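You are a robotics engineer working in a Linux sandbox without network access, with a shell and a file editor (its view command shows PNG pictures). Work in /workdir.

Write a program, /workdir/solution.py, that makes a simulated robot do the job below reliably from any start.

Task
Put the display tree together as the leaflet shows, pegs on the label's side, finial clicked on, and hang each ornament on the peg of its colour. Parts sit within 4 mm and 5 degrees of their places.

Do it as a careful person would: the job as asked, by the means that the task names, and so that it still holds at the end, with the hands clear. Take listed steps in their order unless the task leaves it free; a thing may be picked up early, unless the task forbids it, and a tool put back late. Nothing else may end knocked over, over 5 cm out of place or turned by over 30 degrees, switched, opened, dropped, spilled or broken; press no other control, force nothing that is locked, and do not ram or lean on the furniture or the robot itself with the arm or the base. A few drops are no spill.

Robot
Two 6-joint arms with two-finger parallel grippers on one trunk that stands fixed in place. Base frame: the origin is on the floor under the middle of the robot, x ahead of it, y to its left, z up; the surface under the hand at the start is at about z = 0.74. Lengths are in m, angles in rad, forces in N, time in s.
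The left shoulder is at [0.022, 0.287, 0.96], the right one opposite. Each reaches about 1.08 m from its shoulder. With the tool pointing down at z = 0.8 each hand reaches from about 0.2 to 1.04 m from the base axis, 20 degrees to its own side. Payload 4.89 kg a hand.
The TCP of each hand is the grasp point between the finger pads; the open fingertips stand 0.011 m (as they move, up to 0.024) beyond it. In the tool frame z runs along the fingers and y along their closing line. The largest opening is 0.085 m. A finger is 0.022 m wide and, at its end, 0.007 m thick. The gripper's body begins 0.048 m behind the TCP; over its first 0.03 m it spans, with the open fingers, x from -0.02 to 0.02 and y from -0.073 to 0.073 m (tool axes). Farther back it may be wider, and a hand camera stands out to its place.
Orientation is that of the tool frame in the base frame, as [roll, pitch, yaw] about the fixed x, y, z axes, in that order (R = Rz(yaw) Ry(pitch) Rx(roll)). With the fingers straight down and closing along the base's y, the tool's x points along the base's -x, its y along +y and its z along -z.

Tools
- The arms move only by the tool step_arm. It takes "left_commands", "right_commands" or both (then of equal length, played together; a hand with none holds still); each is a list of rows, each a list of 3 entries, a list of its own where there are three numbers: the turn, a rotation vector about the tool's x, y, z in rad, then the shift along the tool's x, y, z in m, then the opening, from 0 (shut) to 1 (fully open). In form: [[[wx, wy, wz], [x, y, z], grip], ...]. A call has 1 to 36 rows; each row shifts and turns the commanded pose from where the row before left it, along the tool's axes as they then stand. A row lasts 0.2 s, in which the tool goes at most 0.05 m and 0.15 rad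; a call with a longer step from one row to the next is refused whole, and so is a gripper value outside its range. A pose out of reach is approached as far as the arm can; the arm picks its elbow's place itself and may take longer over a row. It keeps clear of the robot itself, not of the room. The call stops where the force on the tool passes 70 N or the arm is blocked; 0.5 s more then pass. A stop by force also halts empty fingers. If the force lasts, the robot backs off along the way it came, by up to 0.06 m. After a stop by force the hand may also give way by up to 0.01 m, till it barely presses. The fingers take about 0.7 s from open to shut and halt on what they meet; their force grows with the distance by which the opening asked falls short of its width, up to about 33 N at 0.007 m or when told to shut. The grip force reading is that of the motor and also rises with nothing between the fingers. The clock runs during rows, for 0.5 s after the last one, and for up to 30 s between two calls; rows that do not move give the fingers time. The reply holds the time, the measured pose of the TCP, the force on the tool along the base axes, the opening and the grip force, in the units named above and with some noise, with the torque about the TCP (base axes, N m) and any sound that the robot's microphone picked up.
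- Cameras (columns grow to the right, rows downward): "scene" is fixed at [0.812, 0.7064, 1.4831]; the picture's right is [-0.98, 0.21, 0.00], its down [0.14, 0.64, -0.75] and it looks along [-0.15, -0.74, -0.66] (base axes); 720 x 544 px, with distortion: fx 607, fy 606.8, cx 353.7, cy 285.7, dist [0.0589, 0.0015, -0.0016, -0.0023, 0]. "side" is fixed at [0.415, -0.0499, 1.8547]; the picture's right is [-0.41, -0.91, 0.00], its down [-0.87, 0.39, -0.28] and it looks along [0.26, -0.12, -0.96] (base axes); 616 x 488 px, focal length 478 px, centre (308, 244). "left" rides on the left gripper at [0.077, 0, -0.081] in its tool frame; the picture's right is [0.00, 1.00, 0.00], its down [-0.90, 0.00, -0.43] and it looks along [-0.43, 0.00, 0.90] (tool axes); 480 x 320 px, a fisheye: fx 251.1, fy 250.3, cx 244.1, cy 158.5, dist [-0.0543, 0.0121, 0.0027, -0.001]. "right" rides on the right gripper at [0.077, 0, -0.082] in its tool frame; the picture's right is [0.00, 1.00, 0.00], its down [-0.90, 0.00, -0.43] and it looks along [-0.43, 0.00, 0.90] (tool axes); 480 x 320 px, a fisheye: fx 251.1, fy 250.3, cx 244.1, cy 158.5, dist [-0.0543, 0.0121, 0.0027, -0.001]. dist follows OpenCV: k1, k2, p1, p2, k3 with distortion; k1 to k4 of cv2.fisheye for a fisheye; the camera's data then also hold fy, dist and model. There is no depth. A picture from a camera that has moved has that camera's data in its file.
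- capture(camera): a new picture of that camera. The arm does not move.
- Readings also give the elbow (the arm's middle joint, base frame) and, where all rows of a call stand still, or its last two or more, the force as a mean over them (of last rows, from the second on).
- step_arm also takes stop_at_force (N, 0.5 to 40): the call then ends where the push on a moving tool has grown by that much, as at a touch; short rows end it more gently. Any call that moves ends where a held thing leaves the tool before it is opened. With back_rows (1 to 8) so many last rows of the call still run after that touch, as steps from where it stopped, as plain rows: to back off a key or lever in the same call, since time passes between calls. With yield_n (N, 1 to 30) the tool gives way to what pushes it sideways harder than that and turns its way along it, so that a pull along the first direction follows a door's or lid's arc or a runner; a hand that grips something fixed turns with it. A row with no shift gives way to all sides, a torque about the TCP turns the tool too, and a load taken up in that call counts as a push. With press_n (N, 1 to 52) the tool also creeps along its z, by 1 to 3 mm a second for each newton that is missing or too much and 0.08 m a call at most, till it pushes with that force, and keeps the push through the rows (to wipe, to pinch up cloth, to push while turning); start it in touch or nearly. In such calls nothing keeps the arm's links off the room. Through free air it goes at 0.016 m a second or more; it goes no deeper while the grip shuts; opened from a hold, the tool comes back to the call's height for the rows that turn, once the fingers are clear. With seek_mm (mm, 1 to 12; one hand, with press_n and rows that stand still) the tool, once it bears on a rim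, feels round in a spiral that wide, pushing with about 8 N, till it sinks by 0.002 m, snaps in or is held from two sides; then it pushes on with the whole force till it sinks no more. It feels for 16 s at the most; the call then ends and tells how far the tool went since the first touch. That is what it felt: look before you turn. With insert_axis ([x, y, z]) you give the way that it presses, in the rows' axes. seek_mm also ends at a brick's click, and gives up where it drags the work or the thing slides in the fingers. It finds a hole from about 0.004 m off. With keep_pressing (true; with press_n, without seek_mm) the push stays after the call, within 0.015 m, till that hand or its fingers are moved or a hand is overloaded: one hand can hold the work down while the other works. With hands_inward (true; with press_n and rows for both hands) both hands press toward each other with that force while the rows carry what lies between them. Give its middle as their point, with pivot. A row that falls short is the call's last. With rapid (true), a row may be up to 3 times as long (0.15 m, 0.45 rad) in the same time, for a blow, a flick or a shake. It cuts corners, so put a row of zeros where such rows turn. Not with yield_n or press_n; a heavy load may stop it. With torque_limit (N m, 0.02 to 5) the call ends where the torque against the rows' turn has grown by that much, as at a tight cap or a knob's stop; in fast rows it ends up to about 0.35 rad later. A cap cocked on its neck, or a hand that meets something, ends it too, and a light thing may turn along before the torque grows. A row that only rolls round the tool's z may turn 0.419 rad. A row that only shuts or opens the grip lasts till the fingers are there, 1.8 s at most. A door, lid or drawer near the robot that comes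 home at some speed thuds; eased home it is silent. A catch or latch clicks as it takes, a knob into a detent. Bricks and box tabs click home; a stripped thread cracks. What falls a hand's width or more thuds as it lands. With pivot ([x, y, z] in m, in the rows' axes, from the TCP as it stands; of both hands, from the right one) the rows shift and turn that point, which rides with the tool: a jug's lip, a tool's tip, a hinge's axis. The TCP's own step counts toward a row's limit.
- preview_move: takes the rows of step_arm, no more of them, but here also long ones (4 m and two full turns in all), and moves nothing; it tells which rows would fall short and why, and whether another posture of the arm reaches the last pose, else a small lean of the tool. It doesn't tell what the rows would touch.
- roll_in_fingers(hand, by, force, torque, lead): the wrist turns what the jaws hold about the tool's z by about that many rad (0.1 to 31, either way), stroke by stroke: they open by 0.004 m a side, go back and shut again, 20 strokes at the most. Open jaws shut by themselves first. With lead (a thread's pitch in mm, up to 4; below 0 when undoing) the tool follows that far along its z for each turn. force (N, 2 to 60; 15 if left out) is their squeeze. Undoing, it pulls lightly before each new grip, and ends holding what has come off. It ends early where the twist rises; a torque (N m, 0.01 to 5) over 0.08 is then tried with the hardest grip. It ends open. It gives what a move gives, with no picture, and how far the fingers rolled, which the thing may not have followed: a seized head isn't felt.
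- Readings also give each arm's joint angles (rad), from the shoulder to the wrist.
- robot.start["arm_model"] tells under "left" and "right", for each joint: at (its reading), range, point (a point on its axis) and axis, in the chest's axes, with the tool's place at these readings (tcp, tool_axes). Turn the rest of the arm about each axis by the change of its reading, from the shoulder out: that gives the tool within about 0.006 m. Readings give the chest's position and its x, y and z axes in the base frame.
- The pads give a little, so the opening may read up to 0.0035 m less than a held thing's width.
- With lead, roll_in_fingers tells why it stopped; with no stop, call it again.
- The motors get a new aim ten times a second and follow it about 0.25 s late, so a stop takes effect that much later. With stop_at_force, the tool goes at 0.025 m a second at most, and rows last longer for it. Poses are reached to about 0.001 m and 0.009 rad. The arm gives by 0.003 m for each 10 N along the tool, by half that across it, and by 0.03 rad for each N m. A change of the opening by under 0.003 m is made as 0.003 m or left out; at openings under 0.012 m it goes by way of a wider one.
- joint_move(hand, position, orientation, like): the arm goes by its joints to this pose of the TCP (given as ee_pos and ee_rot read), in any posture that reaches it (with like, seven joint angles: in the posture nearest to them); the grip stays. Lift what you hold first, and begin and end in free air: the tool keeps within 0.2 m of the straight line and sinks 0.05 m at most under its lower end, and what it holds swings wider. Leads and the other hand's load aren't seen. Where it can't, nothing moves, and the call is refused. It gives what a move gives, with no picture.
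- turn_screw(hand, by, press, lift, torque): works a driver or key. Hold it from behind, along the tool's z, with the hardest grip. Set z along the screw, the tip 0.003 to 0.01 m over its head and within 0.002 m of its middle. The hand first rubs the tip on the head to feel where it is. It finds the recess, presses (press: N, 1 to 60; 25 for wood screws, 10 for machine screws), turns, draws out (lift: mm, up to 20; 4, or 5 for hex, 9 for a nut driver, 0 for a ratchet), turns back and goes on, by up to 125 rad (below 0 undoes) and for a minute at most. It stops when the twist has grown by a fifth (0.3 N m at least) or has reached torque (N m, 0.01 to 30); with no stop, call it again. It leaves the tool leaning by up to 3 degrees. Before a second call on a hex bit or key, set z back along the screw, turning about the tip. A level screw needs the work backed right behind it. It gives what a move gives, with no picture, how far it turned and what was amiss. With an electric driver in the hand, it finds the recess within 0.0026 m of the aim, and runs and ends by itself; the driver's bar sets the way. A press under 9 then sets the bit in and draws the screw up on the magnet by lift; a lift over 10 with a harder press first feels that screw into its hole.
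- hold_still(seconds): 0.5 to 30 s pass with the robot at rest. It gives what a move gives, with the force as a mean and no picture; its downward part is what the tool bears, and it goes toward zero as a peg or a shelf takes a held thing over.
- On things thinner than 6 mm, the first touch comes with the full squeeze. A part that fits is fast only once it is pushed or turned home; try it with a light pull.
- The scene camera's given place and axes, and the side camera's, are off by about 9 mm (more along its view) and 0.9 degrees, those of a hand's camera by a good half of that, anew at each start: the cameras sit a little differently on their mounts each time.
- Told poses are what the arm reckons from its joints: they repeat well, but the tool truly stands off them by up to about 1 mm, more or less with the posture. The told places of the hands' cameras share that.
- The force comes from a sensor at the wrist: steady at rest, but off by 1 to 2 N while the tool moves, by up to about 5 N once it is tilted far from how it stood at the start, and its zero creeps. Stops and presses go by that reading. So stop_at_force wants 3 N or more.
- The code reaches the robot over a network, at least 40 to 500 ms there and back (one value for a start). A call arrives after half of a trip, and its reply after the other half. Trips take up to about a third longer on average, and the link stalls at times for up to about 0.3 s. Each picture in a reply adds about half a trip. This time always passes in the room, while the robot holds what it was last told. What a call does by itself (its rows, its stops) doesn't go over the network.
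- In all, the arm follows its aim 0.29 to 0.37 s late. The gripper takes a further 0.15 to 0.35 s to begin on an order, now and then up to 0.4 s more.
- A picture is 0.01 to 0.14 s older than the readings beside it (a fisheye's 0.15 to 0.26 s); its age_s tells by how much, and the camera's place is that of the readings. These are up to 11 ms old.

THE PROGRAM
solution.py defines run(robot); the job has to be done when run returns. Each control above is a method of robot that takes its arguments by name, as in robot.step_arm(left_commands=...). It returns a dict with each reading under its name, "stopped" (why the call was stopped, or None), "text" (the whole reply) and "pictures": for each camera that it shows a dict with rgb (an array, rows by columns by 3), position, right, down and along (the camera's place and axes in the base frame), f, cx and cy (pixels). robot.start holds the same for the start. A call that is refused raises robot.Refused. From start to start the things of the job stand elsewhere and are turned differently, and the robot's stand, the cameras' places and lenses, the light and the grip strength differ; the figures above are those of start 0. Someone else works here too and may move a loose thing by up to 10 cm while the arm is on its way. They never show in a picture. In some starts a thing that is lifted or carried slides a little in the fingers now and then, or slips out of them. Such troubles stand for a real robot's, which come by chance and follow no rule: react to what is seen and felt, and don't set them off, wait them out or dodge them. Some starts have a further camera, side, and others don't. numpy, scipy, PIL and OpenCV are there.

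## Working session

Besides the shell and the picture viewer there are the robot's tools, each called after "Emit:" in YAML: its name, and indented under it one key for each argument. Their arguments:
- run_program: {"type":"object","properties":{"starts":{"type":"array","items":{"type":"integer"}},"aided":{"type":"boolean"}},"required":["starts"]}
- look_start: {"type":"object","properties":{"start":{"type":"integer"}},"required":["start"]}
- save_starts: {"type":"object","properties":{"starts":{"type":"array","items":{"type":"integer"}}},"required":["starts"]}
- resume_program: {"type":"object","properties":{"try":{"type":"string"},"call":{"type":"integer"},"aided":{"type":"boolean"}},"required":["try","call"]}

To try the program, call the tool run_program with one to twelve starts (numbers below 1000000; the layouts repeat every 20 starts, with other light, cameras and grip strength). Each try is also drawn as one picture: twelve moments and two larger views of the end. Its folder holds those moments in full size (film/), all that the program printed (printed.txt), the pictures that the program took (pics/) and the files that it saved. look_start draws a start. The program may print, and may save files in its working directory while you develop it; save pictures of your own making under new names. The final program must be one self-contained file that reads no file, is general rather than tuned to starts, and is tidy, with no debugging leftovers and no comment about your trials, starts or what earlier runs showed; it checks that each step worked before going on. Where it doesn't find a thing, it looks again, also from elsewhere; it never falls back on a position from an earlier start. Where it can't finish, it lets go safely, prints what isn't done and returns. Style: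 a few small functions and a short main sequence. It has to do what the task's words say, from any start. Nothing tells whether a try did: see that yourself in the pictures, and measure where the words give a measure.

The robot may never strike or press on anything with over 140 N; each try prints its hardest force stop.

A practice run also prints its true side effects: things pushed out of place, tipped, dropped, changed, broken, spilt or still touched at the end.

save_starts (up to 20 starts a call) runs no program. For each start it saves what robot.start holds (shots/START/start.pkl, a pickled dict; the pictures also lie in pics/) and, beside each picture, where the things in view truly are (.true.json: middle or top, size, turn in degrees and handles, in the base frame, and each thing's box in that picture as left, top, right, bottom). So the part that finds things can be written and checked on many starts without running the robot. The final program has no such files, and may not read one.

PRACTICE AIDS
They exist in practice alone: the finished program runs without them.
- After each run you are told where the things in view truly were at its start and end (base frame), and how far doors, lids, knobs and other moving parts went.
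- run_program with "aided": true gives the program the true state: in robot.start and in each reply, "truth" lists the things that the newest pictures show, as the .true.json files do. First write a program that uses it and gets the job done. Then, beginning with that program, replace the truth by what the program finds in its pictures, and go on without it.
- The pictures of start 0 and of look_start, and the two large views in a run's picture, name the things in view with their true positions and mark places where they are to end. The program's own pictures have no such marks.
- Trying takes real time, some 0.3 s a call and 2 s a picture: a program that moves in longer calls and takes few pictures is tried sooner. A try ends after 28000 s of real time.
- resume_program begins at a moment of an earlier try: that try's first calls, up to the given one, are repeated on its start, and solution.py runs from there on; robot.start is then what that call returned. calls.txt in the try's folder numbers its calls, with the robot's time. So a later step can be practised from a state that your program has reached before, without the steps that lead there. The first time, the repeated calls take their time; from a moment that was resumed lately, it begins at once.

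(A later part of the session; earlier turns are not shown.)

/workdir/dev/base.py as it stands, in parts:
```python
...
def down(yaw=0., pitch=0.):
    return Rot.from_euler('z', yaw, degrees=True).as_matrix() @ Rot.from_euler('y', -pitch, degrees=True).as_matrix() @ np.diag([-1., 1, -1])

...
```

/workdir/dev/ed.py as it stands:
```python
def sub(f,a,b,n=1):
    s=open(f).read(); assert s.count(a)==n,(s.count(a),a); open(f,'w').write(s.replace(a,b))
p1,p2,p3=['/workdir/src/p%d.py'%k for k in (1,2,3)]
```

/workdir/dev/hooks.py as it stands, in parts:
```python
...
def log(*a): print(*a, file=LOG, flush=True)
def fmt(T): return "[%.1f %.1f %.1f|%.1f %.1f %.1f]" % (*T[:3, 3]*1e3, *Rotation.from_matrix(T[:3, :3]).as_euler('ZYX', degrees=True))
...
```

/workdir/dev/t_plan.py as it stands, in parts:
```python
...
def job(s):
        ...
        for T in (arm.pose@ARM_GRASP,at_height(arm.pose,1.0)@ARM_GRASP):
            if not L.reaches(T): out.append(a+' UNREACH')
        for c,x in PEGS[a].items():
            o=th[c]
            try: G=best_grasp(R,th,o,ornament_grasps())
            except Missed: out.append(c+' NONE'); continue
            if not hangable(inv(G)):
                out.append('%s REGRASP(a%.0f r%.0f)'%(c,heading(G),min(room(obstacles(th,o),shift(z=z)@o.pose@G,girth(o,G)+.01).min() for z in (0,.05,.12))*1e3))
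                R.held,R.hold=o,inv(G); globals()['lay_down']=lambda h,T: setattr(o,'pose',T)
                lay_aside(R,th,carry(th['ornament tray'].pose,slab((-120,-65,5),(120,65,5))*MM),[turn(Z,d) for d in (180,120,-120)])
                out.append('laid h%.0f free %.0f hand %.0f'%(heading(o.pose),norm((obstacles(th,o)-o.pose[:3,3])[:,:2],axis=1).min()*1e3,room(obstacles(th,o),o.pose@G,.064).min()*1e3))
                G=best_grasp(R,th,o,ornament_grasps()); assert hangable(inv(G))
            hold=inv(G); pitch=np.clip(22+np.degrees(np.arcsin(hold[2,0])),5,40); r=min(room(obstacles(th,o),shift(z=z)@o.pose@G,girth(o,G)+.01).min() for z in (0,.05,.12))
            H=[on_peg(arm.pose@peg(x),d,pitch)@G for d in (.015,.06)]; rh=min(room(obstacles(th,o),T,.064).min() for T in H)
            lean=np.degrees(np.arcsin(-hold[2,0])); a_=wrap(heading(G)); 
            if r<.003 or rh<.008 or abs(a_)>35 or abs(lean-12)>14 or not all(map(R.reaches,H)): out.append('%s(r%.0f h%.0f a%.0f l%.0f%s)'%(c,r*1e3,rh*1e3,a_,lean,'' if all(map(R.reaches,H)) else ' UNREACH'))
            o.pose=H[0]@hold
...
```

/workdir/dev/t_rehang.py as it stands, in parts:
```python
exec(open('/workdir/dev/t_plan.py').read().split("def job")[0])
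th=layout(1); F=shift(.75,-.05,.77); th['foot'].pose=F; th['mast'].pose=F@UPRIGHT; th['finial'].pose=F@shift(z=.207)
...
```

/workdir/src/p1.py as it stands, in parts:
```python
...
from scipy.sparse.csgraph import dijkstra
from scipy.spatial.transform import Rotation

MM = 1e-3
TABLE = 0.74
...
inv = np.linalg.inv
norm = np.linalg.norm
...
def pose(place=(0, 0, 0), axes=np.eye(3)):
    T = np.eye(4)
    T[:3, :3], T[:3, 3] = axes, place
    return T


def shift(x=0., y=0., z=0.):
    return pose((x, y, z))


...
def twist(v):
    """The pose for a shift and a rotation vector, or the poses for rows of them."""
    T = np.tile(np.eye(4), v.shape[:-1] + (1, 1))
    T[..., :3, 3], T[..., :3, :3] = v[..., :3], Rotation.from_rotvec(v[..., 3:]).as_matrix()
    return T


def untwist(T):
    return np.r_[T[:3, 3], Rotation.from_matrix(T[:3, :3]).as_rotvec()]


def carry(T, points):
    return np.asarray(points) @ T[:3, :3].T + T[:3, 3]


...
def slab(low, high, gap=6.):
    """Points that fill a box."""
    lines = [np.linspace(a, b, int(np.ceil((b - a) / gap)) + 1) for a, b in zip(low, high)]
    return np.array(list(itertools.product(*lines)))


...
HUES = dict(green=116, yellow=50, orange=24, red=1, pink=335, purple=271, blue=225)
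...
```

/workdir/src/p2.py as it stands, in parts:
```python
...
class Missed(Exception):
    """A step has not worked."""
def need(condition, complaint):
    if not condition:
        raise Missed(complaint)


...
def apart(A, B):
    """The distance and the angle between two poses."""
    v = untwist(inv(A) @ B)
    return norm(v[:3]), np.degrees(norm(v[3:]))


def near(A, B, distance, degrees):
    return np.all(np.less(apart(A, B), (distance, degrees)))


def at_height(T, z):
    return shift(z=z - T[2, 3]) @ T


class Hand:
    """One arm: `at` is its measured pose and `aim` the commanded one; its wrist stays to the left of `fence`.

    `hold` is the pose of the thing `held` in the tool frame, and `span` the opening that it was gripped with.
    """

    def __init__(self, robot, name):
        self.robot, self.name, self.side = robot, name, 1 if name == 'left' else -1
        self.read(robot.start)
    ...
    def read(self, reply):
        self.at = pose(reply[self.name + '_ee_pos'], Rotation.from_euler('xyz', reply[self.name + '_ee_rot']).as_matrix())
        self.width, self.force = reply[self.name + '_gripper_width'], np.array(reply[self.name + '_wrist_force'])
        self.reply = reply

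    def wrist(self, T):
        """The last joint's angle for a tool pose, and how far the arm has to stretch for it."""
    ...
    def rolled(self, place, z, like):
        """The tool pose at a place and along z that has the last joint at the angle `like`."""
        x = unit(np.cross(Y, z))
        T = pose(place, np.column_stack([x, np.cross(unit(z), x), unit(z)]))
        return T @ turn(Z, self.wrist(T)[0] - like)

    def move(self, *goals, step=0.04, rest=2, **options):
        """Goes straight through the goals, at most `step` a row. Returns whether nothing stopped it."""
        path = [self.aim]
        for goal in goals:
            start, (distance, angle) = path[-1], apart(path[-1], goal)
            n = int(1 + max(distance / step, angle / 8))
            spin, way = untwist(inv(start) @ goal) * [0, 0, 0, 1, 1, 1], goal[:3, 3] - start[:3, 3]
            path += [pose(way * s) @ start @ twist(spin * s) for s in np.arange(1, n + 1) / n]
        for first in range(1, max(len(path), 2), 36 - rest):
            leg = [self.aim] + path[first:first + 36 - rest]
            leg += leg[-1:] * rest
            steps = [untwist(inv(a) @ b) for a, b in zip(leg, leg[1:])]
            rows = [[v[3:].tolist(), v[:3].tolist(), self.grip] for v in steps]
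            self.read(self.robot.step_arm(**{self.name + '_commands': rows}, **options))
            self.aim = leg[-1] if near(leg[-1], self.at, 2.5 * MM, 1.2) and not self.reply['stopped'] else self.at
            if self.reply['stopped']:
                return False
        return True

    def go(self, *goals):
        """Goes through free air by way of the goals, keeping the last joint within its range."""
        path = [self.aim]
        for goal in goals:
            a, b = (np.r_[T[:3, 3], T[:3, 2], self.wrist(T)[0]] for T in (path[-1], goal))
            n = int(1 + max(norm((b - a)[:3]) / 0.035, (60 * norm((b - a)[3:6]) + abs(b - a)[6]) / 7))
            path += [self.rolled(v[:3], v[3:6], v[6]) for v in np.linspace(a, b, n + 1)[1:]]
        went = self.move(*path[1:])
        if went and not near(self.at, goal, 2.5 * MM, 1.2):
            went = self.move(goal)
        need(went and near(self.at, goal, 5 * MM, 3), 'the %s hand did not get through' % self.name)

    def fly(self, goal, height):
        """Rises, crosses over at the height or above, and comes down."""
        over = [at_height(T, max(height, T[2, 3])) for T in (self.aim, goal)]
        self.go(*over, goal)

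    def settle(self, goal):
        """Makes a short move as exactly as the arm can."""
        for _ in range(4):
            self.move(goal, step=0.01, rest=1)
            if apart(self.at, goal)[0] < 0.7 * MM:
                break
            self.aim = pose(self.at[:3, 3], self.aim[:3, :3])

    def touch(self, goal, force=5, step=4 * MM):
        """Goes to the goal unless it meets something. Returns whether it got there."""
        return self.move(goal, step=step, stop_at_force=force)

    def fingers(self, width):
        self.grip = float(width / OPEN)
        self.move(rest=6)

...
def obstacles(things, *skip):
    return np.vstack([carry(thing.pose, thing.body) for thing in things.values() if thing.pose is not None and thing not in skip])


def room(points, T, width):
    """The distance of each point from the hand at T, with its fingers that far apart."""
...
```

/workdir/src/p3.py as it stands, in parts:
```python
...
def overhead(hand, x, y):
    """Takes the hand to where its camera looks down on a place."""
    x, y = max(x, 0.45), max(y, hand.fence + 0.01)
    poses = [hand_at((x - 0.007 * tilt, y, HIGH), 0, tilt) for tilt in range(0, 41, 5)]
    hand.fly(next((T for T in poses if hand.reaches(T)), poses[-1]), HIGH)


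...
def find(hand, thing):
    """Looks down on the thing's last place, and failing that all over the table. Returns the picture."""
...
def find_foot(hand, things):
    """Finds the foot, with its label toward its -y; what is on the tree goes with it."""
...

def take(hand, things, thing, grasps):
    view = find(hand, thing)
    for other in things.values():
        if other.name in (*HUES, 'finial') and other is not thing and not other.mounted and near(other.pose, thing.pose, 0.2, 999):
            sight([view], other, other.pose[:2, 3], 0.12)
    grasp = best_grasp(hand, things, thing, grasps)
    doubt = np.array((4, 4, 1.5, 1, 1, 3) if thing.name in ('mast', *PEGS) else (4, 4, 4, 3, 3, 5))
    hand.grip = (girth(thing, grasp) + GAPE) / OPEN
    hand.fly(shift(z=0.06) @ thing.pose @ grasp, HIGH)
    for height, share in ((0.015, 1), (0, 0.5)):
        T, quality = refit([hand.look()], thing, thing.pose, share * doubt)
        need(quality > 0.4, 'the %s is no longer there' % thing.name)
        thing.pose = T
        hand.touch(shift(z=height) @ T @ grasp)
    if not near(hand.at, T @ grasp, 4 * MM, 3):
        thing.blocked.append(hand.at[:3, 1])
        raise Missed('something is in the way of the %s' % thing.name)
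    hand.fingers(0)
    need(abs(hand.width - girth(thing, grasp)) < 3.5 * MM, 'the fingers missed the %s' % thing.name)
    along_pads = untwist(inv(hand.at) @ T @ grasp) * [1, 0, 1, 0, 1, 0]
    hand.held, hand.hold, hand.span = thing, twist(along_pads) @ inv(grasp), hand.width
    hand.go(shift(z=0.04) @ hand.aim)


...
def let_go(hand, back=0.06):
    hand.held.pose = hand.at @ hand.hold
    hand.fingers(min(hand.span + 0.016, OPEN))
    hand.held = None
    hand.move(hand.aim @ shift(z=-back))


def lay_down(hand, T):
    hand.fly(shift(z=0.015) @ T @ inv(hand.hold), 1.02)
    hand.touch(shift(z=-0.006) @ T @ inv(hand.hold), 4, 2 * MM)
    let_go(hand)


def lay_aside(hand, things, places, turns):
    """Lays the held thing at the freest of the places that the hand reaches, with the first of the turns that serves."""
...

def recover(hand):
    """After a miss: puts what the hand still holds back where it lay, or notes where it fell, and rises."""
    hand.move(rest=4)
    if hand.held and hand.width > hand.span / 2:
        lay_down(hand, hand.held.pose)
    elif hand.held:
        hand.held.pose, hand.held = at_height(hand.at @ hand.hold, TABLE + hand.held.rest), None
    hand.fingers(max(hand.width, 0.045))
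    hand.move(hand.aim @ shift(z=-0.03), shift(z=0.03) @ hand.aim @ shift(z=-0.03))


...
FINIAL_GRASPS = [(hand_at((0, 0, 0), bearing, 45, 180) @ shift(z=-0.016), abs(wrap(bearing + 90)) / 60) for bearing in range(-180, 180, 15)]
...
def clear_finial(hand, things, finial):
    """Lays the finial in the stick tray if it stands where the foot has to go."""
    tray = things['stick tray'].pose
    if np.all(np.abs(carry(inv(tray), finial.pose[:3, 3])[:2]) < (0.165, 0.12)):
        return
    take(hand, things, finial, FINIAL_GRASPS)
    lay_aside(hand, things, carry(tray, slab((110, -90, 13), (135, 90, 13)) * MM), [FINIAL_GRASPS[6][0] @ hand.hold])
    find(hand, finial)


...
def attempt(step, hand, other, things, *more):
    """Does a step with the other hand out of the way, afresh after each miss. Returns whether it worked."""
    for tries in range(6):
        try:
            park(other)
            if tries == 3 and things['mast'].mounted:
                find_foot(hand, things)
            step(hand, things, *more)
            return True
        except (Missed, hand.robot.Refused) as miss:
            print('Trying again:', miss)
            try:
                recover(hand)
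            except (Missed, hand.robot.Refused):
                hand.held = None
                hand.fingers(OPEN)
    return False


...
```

```bash
cd /workdir; python3 - <<'E'
exec(open('/workdir/dev/ed.py').read())
s=open(p2).read(); a=s.index('    def move('); b=s.index('    def settle(')
s=s[:a]+'''    def move(self, *goals, step=0.04, rest=2, **options):
        """Goes straight through the goals, at most `step` a row. Returns whether nothing stopped it."""
        path = steps_through([self.aim, *goals], step)[1:]
        for first in range(0, max(len(path), 1), 28):
            leg = steps_through([self.aim] + path[first:first + 28], 1.1 * step, 8.3)
            leg += leg[-1:] * rest
            if len(leg) > 37:
                return False
            steps = [untwist(inv(a) @ b) for a, b in zip(leg, leg[1:])]
            rows = [[v[3:].tolist(), v[:3].tolist(), self.grip] for v in steps]
            self.read(self.robot.step_arm(**{self.name + '_commands': rows}, **options))
            self.aim = leg[-1] if near(leg[-1], self.at, 2.5 * MM, 1.2) and not self.reply['stopped'] else self.at
            if self.reply['stopped']:
                return False
        return True

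    def way(self, *poses):
        """A path by way of the poses that keeps the last joint within its range."""
        path = []
        for ends in zip(poses, poses[1:]):
            a, b = (np.r_[T[:3, 3], T[:3, 2], self.wrist(T)[0]] for T in ends)
            n = int(1 + max(norm((b - a)[:3]) / 0.035, (60 * norm((b - a)[3:6]) + abs(b - a)[6]) / 7))
            path += [self.rolled(v[:3], v[3:6], v[6]) for v in np.linspace(a, b, n + 1)[1:]]
        return path

    def go(self, *goals):
        """Goes through free air by way of the goals."""
        went = self.move(*self.way(self.aim, *goals))
        if went and not near(self.at, goals[-1], 2.5 * MM, 1.2):
            went = self.move(goals[-1])
        need(went and near(self.at, goals[-1], 5 * MM, 3), 'the %s hand did not get through' % self.name)

    def fly(self, goal, height):
        """Rises, crosses over at the height or above, and comes down."""
        self.go(raised(self.aim, height), raised(goal, height), goal)

'''+s[b:]
open(p2,'w').write(s)
sub(p2,'''class Hand:''','''def raised(T, z):
    return at_height(T, max(z, T[2, 3]))


def steps_through(poses, step, degrees=8):
    """The poses, with as many between them as keeps each step within the length and the angle."""
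    path = poses[:1]
    for a, b in zip(poses, poses[1:]):
        n = int(1 + np.max(np.divide(apart(a, b), (step, degrees))))
        spin, way = untwist(inv(a) @ b) * [0, 0, 0, 1, 1, 1], b[:3, 3] - a[:3, 3]
        path += [pose(way * s) @ a @ twist(spin * s) for s in np.arange(1, n + 1) / n]
    return path


class Hand:''')
sub(p3,'''def lay_down(hand, T):
    hand.fly(shift(z=0.015) @ T @ inv(hand.hold), 1.02)
    hand.touch(shift(z=-0.006) @ T @ inv(hand.hold), 4, 2 * MM)
    let_go(hand)
''','''def lay_down(hand, things, T):
    """Carries the held thing to T, no higher than it must, and sets it down."""
    goal, points = T @ inv(hand.hold), obstacles(things, hand.held)
    for height in (0.81, 0.87, 0.93, 1.02):
        way = hand.way(raised(hand.aim, height), raised(goal, height))
        load = np.vstack([carry(tool @ hand.hold, hand.held.body) for tool in way])
        if min(KDTree(points).query(load)[0].min(), *(room(points, tool, hand.width).min() for tool in way)) > 0.02:
            break
    hand.fly(shift(z=0.015) @ goal, height)
    hand.touch(shift(z=-0.008) @ goal, 4, 2 * MM)
    let_go(hand)
''')
sub(p3,"    lay_down(hand, T)\n","    lay_down(hand, things, T)\n")
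sub(p3,"def recover(hand):","def recover(hand, things):")
sub(p3,"lay_down(hand, hand.held.pose)","lay_down(hand, things, hand.held.pose)")
sub(p3,"recover(hand)\n","recover(hand, things)\n")
sub(p1,"from scipy.spatial.transform","from scipy.spatial import KDTree\nfrom scipy.spatial.transform")
sub(p3,"""    x, y = max(x, 0.45), max(y, hand.fence + 0.01)
""","""    x, y, hand.grip = max(x, 0.45), max(y, hand.fence + 0.01), 1.
""")
sub(p3,"""            if tries == 3 and things['mast'].mounted:
                find_foot(hand, things)
""","""            if tries == 3 and things['mast'].mounted:
                with suppress(Missed):
                    find_foot(hand, things)
""")
sub(p3,'''def take(hand, things, thing, grasps):
    view = find(hand, thing)
''','''def in_tray(tray, thing):
    return np.all(np.abs(carry(inv(tray.pose), thing.pose[:3, 3])[:2]) < tray.body.max(0)[:2])


def take(hand, things, thing, grasps):
    """Finds the thing, closes in on it by sight, and lifts it."""
    view = find(hand, thing)
    if thing.name in HUES:
        thing.pose = at_height(thing.pose, TABLE + (14 if in_tray(things['ornament tray'], thing) else 9) * MM)
''')
sub(p3,"""    tray = things['stick tray'].pose
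    if np.all(np.abs(carry(inv(tray), finial.pose[:3, 3])[:2]) < (0.165, 0.12)):
        return
    take(hand, things, finial, FINIAL_GRASPS)
    lay_aside(hand, things, carry(tray, slab((110, -90, 13), (135, 90, 13)) * MM), [FINIAL_GRASPS[6][0] @ hand.hold])
    find(hand, finial)
""","""    if not in_tray(things['stick tray'], finial):
        take(hand, things, finial, FINIAL_GRASPS)
        places = carry(things['stick tray'].pose, slab((110, -90, 13), (135, 90, 13)) * MM)
        lay_aside(hand, things, places, [FINIAL_GRASPS[6][0] @ hand.hold])
        find(hand, finial)
""")
sub('/workdir/dev/t_plan.py',"lambda h,T: setattr","lambda h,t,T: setattr")
E
cat > dev/drops.py <<'E'


_go, _take, LIFTS = Hand.go, take, {}
def take(hand, things, thing, grasps):
    hand.rng = getattr(hand, 'rng', None) or np.random.default_rng(int(abs(hand.robot.start['left_ee_pos'][0]) * 1e4) + int(hand.robot.start['pictures']['left']['rgb'].sum()) + hand.side)
    hand.drop = None
    _take(hand, things, thing, grasps)
    LIFTS[thing.name] = LIFTS.get(thing.name, 0) + 1
    if LIFTS[thing.name] == 1 and hand.rng.random() < DROPS.get(thing.name, DROPS['other']): hand.drop = hand.rng.uniform(.1, .95)
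def go(self, *goals):
    if getattr(self, 'drop', None) and self.held:
        way = self.way(self.aim, *goals); k = int(self.drop * len(way)); self.drop = None
        self.move(*way[:k + 1]); log('!! DROP', self.held.name, fmt(self.at @ self.hold)); print('DROP', self.held.name, fmt(self.at @ self.hold))
        self.fingers(self.width + .008); self.grip = 0.
        raise Missed('dropped')
    _go(self, *goals)
Hand.go = go
E
echo "DROPS = {'other': .35, 'mast': .5, 'long arm': .5, 'short arm': .5, 'finial': .5}" > dev/drops_cfg.py
./build.sh src/p1.py src/p2.py src/p3.py dev/hooks.py dev/drops.py dev/drops_cfg.py; python3 dev/t_plan.py | sed 's/^\([0-9]*\).*s)/\1/' | grep ';' | head -3
```

```text
1188 solution.py
2; pink REGRASP(a-40 r15); laid h-120 free 104 hand 59
3; pink REGRASP(a-140 r6); laid h180 free 104 hand 54
4; orange REGRASP(a-40 r18); laid h180 free 80 hand 31
```

Emit:
run_program:
  starts: [25,61,62,63,64,67,68,71]
  aided: true

```text
start 25: the program ran to its end; ended at 1186 s after 466 calls; force stops 0; side effects: none; picture: runs/025_start25/film.png
truly, at the start (base frame, m): tree foot middle [0.935, -0.055, 0.755], turned -97.0 degrees; stepped mast middle [0.805, 0.188, 0.755], turned -89.0 degrees; red ornament middle [0.663, -0.415, 0.749], turned -90.0 degrees; orange ornament middle [0.752, -0.343, 0.749], turned 66.0 degrees; yellow ornament middle [0.663, -0.334, 0.749], turned -86.0 degrees; green ornament middle [0.858, -0.457, 0.744], turned -168.0 degrees; long peg arm middle [0.722, 0.159, 0.753], turned -89.0 degrees; blue ornament middle [0.663, -0.255, 0.749], turned -91.0 degrees; purple ornament middle [0.663, -0.494, 0.749], turned -86.0 degrees; pink ornament middle [0.852, -0.278, 0.748],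 turned 118.0 degrees; short peg arm middle [0.648, 0.158, 0.753], turned -89.0 degrees; gold finial middle [0.775, -0.124, 0.756], turned -179.0 degrees; ornament tray middle [0.715, -0.375, 0.744], turned -90.0 degrees; stick tray middle [0.726, 0.159, 0.744], turned -89.0 degrees
truly, at the end (base frame, m): tree foot middle [0.772, -0.102, 0.755], turned 0.0 degrees; stepped mast middle [0.772, -0.102, 0.86], turned -90.0 degrees; red ornament middle [0.643, -0.129, 0.834], turned 6.0 degrees; orange ornament middle [0.73, -0.13, 0.834], turned 7.0 degrees; yellow ornament middle [0.815, -0.129, 0.834], turned 10.0 degrees; green ornament middle [0.901, -0.129, 0.834], turned -3.0 degrees; long peg arm middle [0.772, -0.117, 0.861], turned 0.0 degrees; blue ornament middle [0.686, -0.131, 0.923], turned -3.0 degrees; purple ornament middle [0.773, -0.13, 0.923], turned 5.0 degrees; pink ornament middle [0.859, -0.13, 0.923], turned 4.0 degrees; short peg arm middle [0.772, -0.118, 0.951], turned 0.0 degrees; gold finial middle [0.796, 0.037, 0.759], turned 164.0 degrees
DROP finial [784.6 -59.1 798.6|-0.2 -0.1 -0.0]
Trying again: dropped
DROP mast [812.8 180.5 935.1|-86.8 -2.0 4.8]
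Trying again: dropped
Trying again: the fingers missed the green
Trying again: the fingers missed the green
DROP green [805.2 -404.9 795.4|18.9 12.6 33.9]
Trying again: dropped
Trying again: the finial is no longer there
Trying again: the finial is no longer there
Trying again: the finial is no longer there
Trying again: the finial is no longer there
Trying again: the finial is no longer there
Trying again: the finial is no longer there
Not on the tree: finial

start 61: the program ran to its end; ended at 1130 s after 468 calls; force stops 0; side effects: none; picture: runs/025_start61/film.png
truly, at the start (base frame, m): tree foot middle [0.846, 0.052, 0.755], turned -96.0 degrees; stepped mast middle [0.7, 0.253, 0.755], turned -90.0 degrees; red ornament middle [0.546, -0.387, 0.749], turned -86.0 degrees; orange ornament middle [0.749, -0.198, 0.744], turned -5.0 degrees; yellow ornament middle [0.539, -0.307, 0.749], turned -82.0 degrees; green ornament middle [0.63, -0.227, 0.749], turned 136.0 degrees; long peg arm middle [0.617, 0.225, 0.753], turned -90.0 degrees; blue ornament middle [0.533, -0.228, 0.749], turned -87.0 degrees; purple ornament middle [0.552, -0.466, 0.749], turned -82.0 degrees; pink ornament middle [0.766, -0.403, 0.744], turned -105.0 degrees; short peg arm middle [0.543, 0.225, 0.753], turned -90.0 degrees; gold finial middle [0.7, 0.095, 0.761], turned 90.0 degrees; ornament tray middle [0.595, -0.343, 0.744], turned -86.0 degrees; stick tray middle [0.62, 0.225, 0.744], turned -90.0 degrees; yellow fabric paint middle [0.61, 0.45, 0.779], turned -60.0 degrees
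truly, at the end (base frame, m): tree foot middle [0.709, -0.032, 0.755], turned 4.0 degrees; stepped mast middle [0.709, -0.032, 0.86], turned -176.0 degrees; red ornament middle [0.582, -0.067, 0.834], turned 15.0 degrees; orange ornament middle [0.668, -0.061, 0.834], turned 4.0 degrees; yellow ornament middle [0.753, -0.054, 0.834], turned 14.0 degrees; green ornament middle [0.839, -0.049, 0.834], turned 4.0 degrees; long peg arm middle [0.71, -0.048, 0.861], turned -176.0 degrees; blue ornament middle [0.625, -0.066, 0.923], turned 9.0 degrees; purple ornament middle [0.711, -0.059, 0.923], turned 5.0 degrees; pink ornament middle [0.797, -0.054, 0.923], turned 16.0 degrees; short peg arm middle [0.71, -0.048, 0.951], turned 4.0 degrees; gold finial middle [0.718, -0.002, 0.786], turned 114.0 degrees; fabric paint caddy middle [0.525, 0.52, 0.753], turned -90.0 degrees; yellow fabric paint middle [0.61, 0.45, 0.779], turned -60.0 degrees; pink fabric paint middle [0.61, 0.515, 0.779], turned -75.0 degrees
DROP long arm [646.1 256.3 990.4|56.1 50.2 -54.3]
Trying again: dropped
Trying again: the long arm is no longer there
Trying again: the long arm is no longer there
Trying again: the long arm is no longer there
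Trying again: the long arm is no longer there
Trying again: the short arm is no longer there
DROP blue [707.7 -214.1 823.3|-74.9 -1.8 -9.6]
Trying again: dropped
DROP finial [700.4 93.9 973.5|-0.0 -0.0 -0.0]
Trying again: dropped
Trying again: the finial is out of reach
Trying again: the finial is out of reach
Trying again: the finial is out of reach
Trying again: the finial is out of reach
Trying again: the finial is out of reach
Not on the tree: finial

start 62: the program ran to its end; ended at 314 s after 113 calls; force stops 0; side effects: none; picture: runs/025_start62/film.png
truly, at the start (base frame, m): tree foot middle [0.804, -0.042, 0.755], turned 10.0 degrees; stepped mast middle [0.696, 0.252, 0.755], turned -88.0 degrees; red ornament middle [0.56, -0.355, 0.749], turned -90.0 degrees; orange ornament middle [0.744, -0.278, 0.748], turned 141.0 degrees; yellow ornament middle [0.56, -0.274, 0.749], turned -86.0 degrees; green ornament middle [0.657, -0.235, 0.749], turned -92.0 degrees; long peg arm middle [0.614, 0.221, 0.753], turned -88.0 degrees; blue ornament middle [0.559, -0.195, 0.749], turned -91.0 degrees; purple ornament middle [0.56, -0.434, 0.749], turned -86.0 degrees; pink ornament middle [0.661, -0.456, 0.75], turned -147.0 degrees; short peg arm middle [0.54, 0.219, 0.753], turned -88.0 degrees; gold finial middle [0.66, -0.111, 0.756], turned -98.0 degrees; stick tray middle [0.617, 0.221, 0.744], turned -88.0 degrees; ornament tray middle [0.612, -0.315, 0.744], turned -90.0 degrees; yellow fabric paint middle [0.61, 0.45, 0.779], turned -60.0 degrees; pink fabric paint middle [0.61, 0.515, 0.779], turned -75.0 degrees
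truly, at the end (base frame, m): tree foot middle [0.804, -0.042, 0.755], turned 10.0 degrees; stepped mast middle [0.693, 0.368, 0.777], turned -90.0 degrees; red ornament middle [0.56, -0.355, 0.749], turned -90.0 degrees; orange ornament middle [0.744, -0.278, 0.748], turned 141.0 degrees; yellow ornament middle [0.56, -0.274, 0.749], turned -86.0 degrees; green ornament middle [0.657, -0.235, 0.749], turned -92.0 degrees; long peg arm middle [0.614, 0.221, 0.753], turned -88.0 degrees; blue ornament middle [0.559, -0.195, 0.749], turned -91.0 degrees; purple ornament middle [0.56, -0.434, 0.749], turned -86.0 degrees; pink ornament middle [0.661, -0.456, 0.75], turned -147.0 degrees; short peg arm middle [0.54, 0.219, 0.753], turned -88.0 degrees; gold finial middle [0.686, 0.107, 0.761], turned -98.0 degrees; fabric paint caddy middle [0.525, 0.52, 0.753], turned -90.0 degrees; yellow fabric paint middle [0.61, 0.45, 0.779], turned -60.0 degrees; pink fabric paint middle [0.61, 0.515, 0.779], turned -75.0 degrees
DROP mast [798.3 -20.4 991.7|-66.3 -80.2 72.1]
Trying again: dropped
Trying again: the mast is no longer there
Trying again: the mast is no longer there
Trying again: the mast is no longer there
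Trying again: the mast is no longer there
Trying again: the mast is no longer there
Not on the tree: mast, long arm, short arm, green, yellow, orange, red, pink, purple, blue, finial

start 63: the program ran to its end; ended at 804 s after 302 calls; force stops 0; side effects: none; picture: runs/025_start63/film.png
truly, at the start (base frame, m): tree foot middle [0.866, -0.091, 0.755], turned 81.0 degrees; stepped mast middle [0.75, 0.254, 0.755], turned -90.0 degrees; red ornament middle [0.574, -0.377, 0.749], turned -90.0 degrees; orange ornament middle [0.807, -0.403, 0.744], turned 161.0 degrees; yellow ornament middle [0.574, -0.297, 0.749], turned -86.0 degrees; green ornament middle [0.679, -0.247, 0.749], turned 97.0 degrees; long peg arm middle [0.666, 0.225, 0.753], turned -90.0 degrees; blue ornament middle [0.574, -0.218, 0.749], turned -91.0 degrees; purple ornament middle [0.574, -0.457, 0.749], turned -86.0 degrees; pink ornament middle [0.695, -0.448, 0.749], turned -178.0 degrees; short peg arm middle [0.592, 0.225, 0.753], turned -90.0 degrees; gold finial middle [0.731, -0.062, 0.756], turned -27.0 degrees; stick tray middle [0.67, 0.225, 0.744], turned -90.0 degrees; ornament tray middle [0.626, -0.338, 0.744], turned -90.0 degrees; yellow fabric paint middle [0.66, 0.45, 0.779], turned -60.0 degrees
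truly, at the end (base frame, m): tree foot middle [0.777, -0.032, 0.755], turned 2.0 degrees; stepped mast middle [0.777, -0.033, 0.86], turned 2.0 degrees; red ornament middle [0.649, -0.064, 0.833], turned 12.0 degrees; orange ornament middle [0.735, -0.061, 0.834], turned 14.0 degrees; yellow ornament middle [0.821, -0.06, 0.834], turned 2.0 degrees; green ornament middle [0.907, -0.057, 0.834], turned 2.0 degrees; long peg arm middle [0.777, -0.049, 0.861], turned 2.0 degrees; blue ornament middle [0.574, -0.218, 0.749], turned -91.0 degrees; purple ornament middle [0.574, -0.457, 0.749], turned -86.0 degrees; pink ornament middle [0.695, -0.448, 0.749], turned -178.0 degrees; short peg arm middle [0.74, 0.183, 0.756], turned 145.0 degrees; gold finial middle [0.734, 0.102, 0.761], turned -29.0 degrees; fabric paint caddy middle [0.575, 0.52, 0.753], turned -90.0 degrees
DROP finial [733.9 103.4 798.2|-0.1 0.1 0.2]
Trying again: dropped
DROP long arm [698.2 256.4 991.0|51.9 48.5 -54.6]
Trying again: dropped
DROP red [780.7 -219.1 824.4|88.6 -13.0 0.3]
Trying again: dropped
DROP short arm [611.2 248.2 985.5|134.2 79.3 -2.7]
Trying again: dropped
Trying again: the short arm is out of reach
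Trying again: the short arm is out of reach
Trying again: the short arm is out of reach
Trying again: the short arm is out of reach
Trying again: the short arm is out of reach
Not on the tree: short arm, pink, purple, blue, finial

start 64: the program ran to its end; ended at 486 s after 203 calls; force stops 0; side effects: none; picture: runs/025_start64/film.png
truly, at the start (base frame, m): tree foot middle [0.868, -0.103, 0.755], turned -91.0 degrees; stepped mast middle [0.804, 0.197, 0.755], turned -89.0 degrees; red ornament middle [0.653, -0.443, 0.749], turned -87.0 degrees; orange ornament middle [0.756, -0.512, 0.749], turned 178.0 degrees; yellow ornament middle [0.649, -0.362, 0.749], turned -83.0 degrees; green ornament middle [0.736, -0.286, 0.749], turned 40.0 degrees; long peg arm middle [0.721, 0.168, 0.753], turned -89.0 degrees; blue ornament middle [0.645, -0.283, 0.749], turned -88.0 degrees; purple ornament middle [0.657, -0.522, 0.749], turned -83.0 degrees; pink ornament middle [0.844, -0.47, 0.748], turned 120.0 degrees; short peg arm middle [0.647, 0.167, 0.753], turned -89.0 degrees; gold finial middle [0.758, -0.044, 0.756], turned 166.0 degrees; stick tray middle [0.724, 0.168, 0.744], turned -89.0 degrees; yellow fabric paint middle [0.71, 0.4, 0.779], turned -60.0 degrees; ornament tray middle [0.703, -0.4, 0.744], turned -87.0 degrees; pink fabric paint middle [0.71, 0.465, 0.779], turned -75.0 degrees
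truly, at the end (base frame, m): tree foot middle [0.77, -0.083, 0.755], turned -4.0 degrees; stepped mast middle [0.77, -0.083, 0.86], turned 176.0 degrees; red ornament middle [0.653, -0.443, 0.749], turned -87.0 degrees; orange ornament middle [0.756, -0.512, 0.749], turned 178.0 degrees; yellow ornament middle [0.649, -0.362, 0.749], turned -83.0 degrees; green ornament middle [0.736, -0.286, 0.749], turned 40.0 degrees; long peg arm middle [0.687, 0.14, 0.768], turned 19.0 degrees; blue ornament middle [0.645, -0.283, 0.749], turned -88.0 degrees; purple ornament middle [0.657, -0.522, 0.749], turned -83.0 degrees; pink ornament middle [0.844, -0.47, 0.748], turned 120.0 degrees; short peg arm middle [0.646, 0.166, 0.753], turned -89.0 degrees; gold finial middle [0.781, 0.023, 0.762], turned 167.0 degrees
DROP finial [781.6 16.7 798.4|0.0 -0.0 0.2]
Trying again: dropped
DROP mast [820.2 123.9 946.0|-88.1 -16.8 0.3]
Trying again: dropped
DROP long arm [755.8 201.6 995.2|35.1 29.1 -46.5]
Trying again: dropped
Trying again: the long arm is out of reach
Trying again: the long arm is out of reach
Trying again: the long arm is no longer there
Trying again: the long arm is out of reach
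Trying again: the long arm is no longer there
Not on the tree: long arm, short arm, green, yellow, orange, red, pink, purple, blue, finial

start 67: the program ran to its end; ended at 1178 s after 396 calls; force stops 0; side effects: none; picture: runs/025_start67/film.png
truly, at the start (base frame, m): tree foot middle [0.817, -0.075, 0.755], turned 0.0 degrees; stepped mast middle [0.7, 0.204, 0.755], turned -90.0 degrees; red ornament middle [0.555, -0.438, 0.749], turned -88.0 degrees; orange ornament middle [0.766, -0.26, 0.744], turned -106.0 degrees; yellow ornament middle [0.552, -0.358, 0.749], turned -84.0 degrees; green ornament middle [0.766, -0.384, 0.744], turned -45.0 degrees; long peg arm middle [0.616, 0.175, 0.753], turned -90.0 degrees; blue ornament middle [0.549, -0.278, 0.749], turned -89.0 degrees; purple ornament middle [0.558, -0.517, 0.749], turned -84.0 degrees; pink ornament middle [0.66, -0.359, 0.749], turned -4.0 degrees; short peg arm middle [0.542, 0.175, 0.753], turned -90.0 degrees; gold finial middle [0.667, -0.03, 0.756], turned 120.0 degrees; ornament tray middle [0.606, -0.396, 0.744], turned -88.0 degrees; leaflet middle [0.987, -0.394, 0.873], turned -81.0 degrees; stick tray middle [0.62, 0.175, 0.744], turned -90.0 degrees; yellow fabric paint middle [0.61, 0.4, 0.779], turned -60.0 degrees
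truly, at the end (base frame, m): tree foot middle [0.66, -0.077, 0.755], turned 0.0 degrees; stepped mast middle [0.66, -0.078, 0.86], turned 90.0 degrees; red ornament middle [0.53, -0.102, 0.834], turned 11.0 degrees; orange ornament middle [0.616, -0.104, 0.834], turned -2.0 degrees; yellow ornament middle [0.702, -0.105, 0.834], turned 0.0 degrees; green ornament middle [0.788, -0.106, 0.834], turned 0.0 degrees; long peg arm middle [0.66, -0.093, 0.861], turned -1.0 degrees; blue ornament middle [0.573, -0.106, 0.923], turned -9.0 degrees; purple ornament middle [0.66, -0.105, 0.923], turned 8.0 degrees; pink ornament middle [0.746, -0.105, 0.923], turned 5.0 degrees; short peg arm middle [0.66, -0.093, 0.95], turned 0.0 degrees; gold finial middle [0.659, -0.078, 0.976], turned 149.0 degrees; fabric paint caddy middle [0.525, 0.47, 0.753], turned -90.0 degrees; yellow fabric paint middle [0.61, 0.4, 0.779], turned -60.0 degrees; pink fabric paint middle [0.61, 0.465, 0.779], turned -75.0 degrees; orange fabric paint middle [0.61, 0.53, 0.779], turned -90.0 degrees
Trying again: the finial is no longer there
DROP finial [685.0 53.4 776.5|-0.0 0.0 -0.0]
Trying again: dropped
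DROP mast [737.0 134.5 943.5|-80.5 -11.7 22.4]
Trying again: dropped
DROP orange [655.5 -262.4 825.5|-35.8 -1.2 -2.7]
Trying again: dropped
The tree is done.

start 68: the program ran to its end; ended at 999 s after 387 calls; force stops 0; side effects: none; picture: runs/025_start68/film.png
truly, at the start (base frame, m): tree foot middle [0.784, -0.123, 0.755], turned 2.0 degrees; stepped mast middle [0.668, 0.167, 0.755], turned -90.0 degrees; red ornament middle [0.56, -0.43, 0.749], turned -96.0 degrees; orange ornament middle [0.642, -0.467, 0.749], turned 91.0 degrees; yellow ornament middle [0.568, -0.35, 0.749], turned -92.0 degrees; green ornament middle [0.668, -0.321, 0.749], turned -98.0 degrees; long peg arm middle [0.585, 0.139, 0.753], turned -90.0 degrees; blue ornament middle [0.576, -0.271, 0.749], turned -97.0 degrees; purple ornament middle [0.552, -0.509, 0.749], turned -92.0 degrees; pink ornament middle [0.744, -0.47, 0.748], turned 114.0 degrees; short peg arm middle [0.511, 0.14, 0.753], turned -90.0 degrees; gold finial middle [0.668, 0.009, 0.761], turned 90.0 degrees; ornament tray middle [0.616, -0.395, 0.744], turned -96.0 degrees; stick tray middle [0.588, 0.139, 0.744], turned -90.0 degrees; yellow fabric paint middle [0.61, 0.4, 0.779], turned -60.0 degrees
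truly, at the end (base frame, m): tree foot middle [0.784, -0.123, 0.755], turned 2.0 degrees; stepped mast middle [0.784, -0.123, 0.86], turned -177.0 degrees; red ornament middle [0.657, -0.156, 0.834], turned 20.0 degrees; orange ornament middle [0.742, -0.153, 0.834], turned 3.0 degrees; yellow ornament middle [0.828, -0.148, 0.834], turned 10.0 degrees; green ornament middle [0.914, -0.144, 0.834], turned 3.0 degrees; long peg arm middle [0.785, -0.139, 0.861], turned 3.0 degrees; blue ornament middle [0.699, -0.155, 0.923], turned 10.0 degrees; purple ornament middle [0.785, -0.153, 0.923], turned 9.0 degrees; pink ornament middle [0.871, -0.146, 0.923], turned 2.0 degrees; short peg arm middle [0.784, -0.139, 0.951], turned 3.0 degrees; gold finial middle [0.784, -0.123, 0.975], turned 89.0 degrees; fabric paint caddy middle [0.525, 0.47, 0.753], turned -90.0 degrees; yellow fabric paint middle [0.61, 0.4, 0.779], turned -60.0 degrees; pink fabric paint middle [0.61, 0.465, 0.779], turned -75.0 degrees; orange fabric paint middle [0.61, 0.53, 0.779], turned -90.0 degrees
Trying again: the left hand did not get through
Trying again: the right hand did not get through
DROP short arm [546.4 168.7 999.6|27.1 12.0 -29.8]
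Trying again: dropped
Trying again: the right hand did not get through
Trying again: the right hand did not get through
DROP purple [721.8 -364.4 823.5|11.2 2.2 5.9]
Trying again: dropped
The tree is done.

start 71: the program ran to its end; ended at 183 s after 82 calls; force stops 0; side effects: none; picture: runs/025_start71/film.png
truly, at the start (base frame, m): tree foot middle [0.788, -0.038, 0.755], turned 3.0 degrees; stepped mast middle [0.732, 0.238, 0.755], turned -89.0 degrees; red ornament middle [0.624, -0.389, 0.749], turned -75.0 degrees; orange ornament middle [0.703, -0.313, 0.749], turned -167.0 degrees; yellow ornament middle [0.603, -0.311, 0.749], turned -71.0 degrees; green ornament middle [0.721, -0.208, 0.75], turned -58.0 degrees; long peg arm middle [0.649, 0.209, 0.753], turned -89.0 degrees; blue ornament middle [0.583, -0.234, 0.749], turned -76.0 degrees; purple ornament middle [0.644, -0.465, 0.749], turned -71.0 degrees; pink ornament middle [0.739, -0.449, 0.749], turned -62.0 degrees; short peg arm middle [0.575, 0.207, 0.753], turned -89.0 degrees; gold finial middle [0.723, 0.066, 0.761], turned -17.0 degrees; ornament tray middle [0.664, -0.336, 0.744], turned -75.0 degrees; stick tray middle [0.652, 0.209, 0.744], turned -89.0 degrees; yellow fabric paint middle [0.66, 0.45, 0.779], turned -60.0 degrees; leaflet middle [1.038, -0.342, 0.873], turned -93.0 degrees
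truly, at the end (base frame, m): tree foot middle [0.788, -0.038, 0.755], turned 3.0 degrees; stepped mast middle [0.958, 0.1, 0.75], turned -61.0 degrees; red ornament middle [0.624, -0.389, 0.749], turned -75.0 degrees; orange ornament middle [0.703, -0.313, 0.749], turned -167.0 degrees; yellow ornament middle [0.603, -0.311, 0.749], turned -71.0 degrees; green ornament middle [0.721, -0.208, 0.75], turned -58.0 degrees; long peg arm middle [0.649, 0.209, 0.753], turned -89.0 degrees; blue ornament middle [0.583, -0.234, 0.749], turned -76.0 degrees; purple ornament middle [0.644, -0.465, 0.749], turned -71.0 degrees; pink ornament middle [0.739, -0.449, 0.749], turned -62.0 degrees; short peg arm middle [0.575, 0.207, 0.753], turned -89.0 degrees; gold finial middle [0.723, 0.066, 0.761], turned -17.0 degrees; fabric paint caddy middle [0.575, 0.52, 0.753], turned -90.0 degrees
DROP mast [780.0 63.4 973.5|-71.6 -45.7 52.0]
Trying again: dropped
Trying again: the mast is out of reach
Trying again: the mast is out of reach
Trying again: the mast is out of reach
Trying again: the mast is out of reach
Trying again: the mast is out of reach
Not on the tree: mast, long arm, short arm, green, yellow, orange, red, pink, purple, blue, finial
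```

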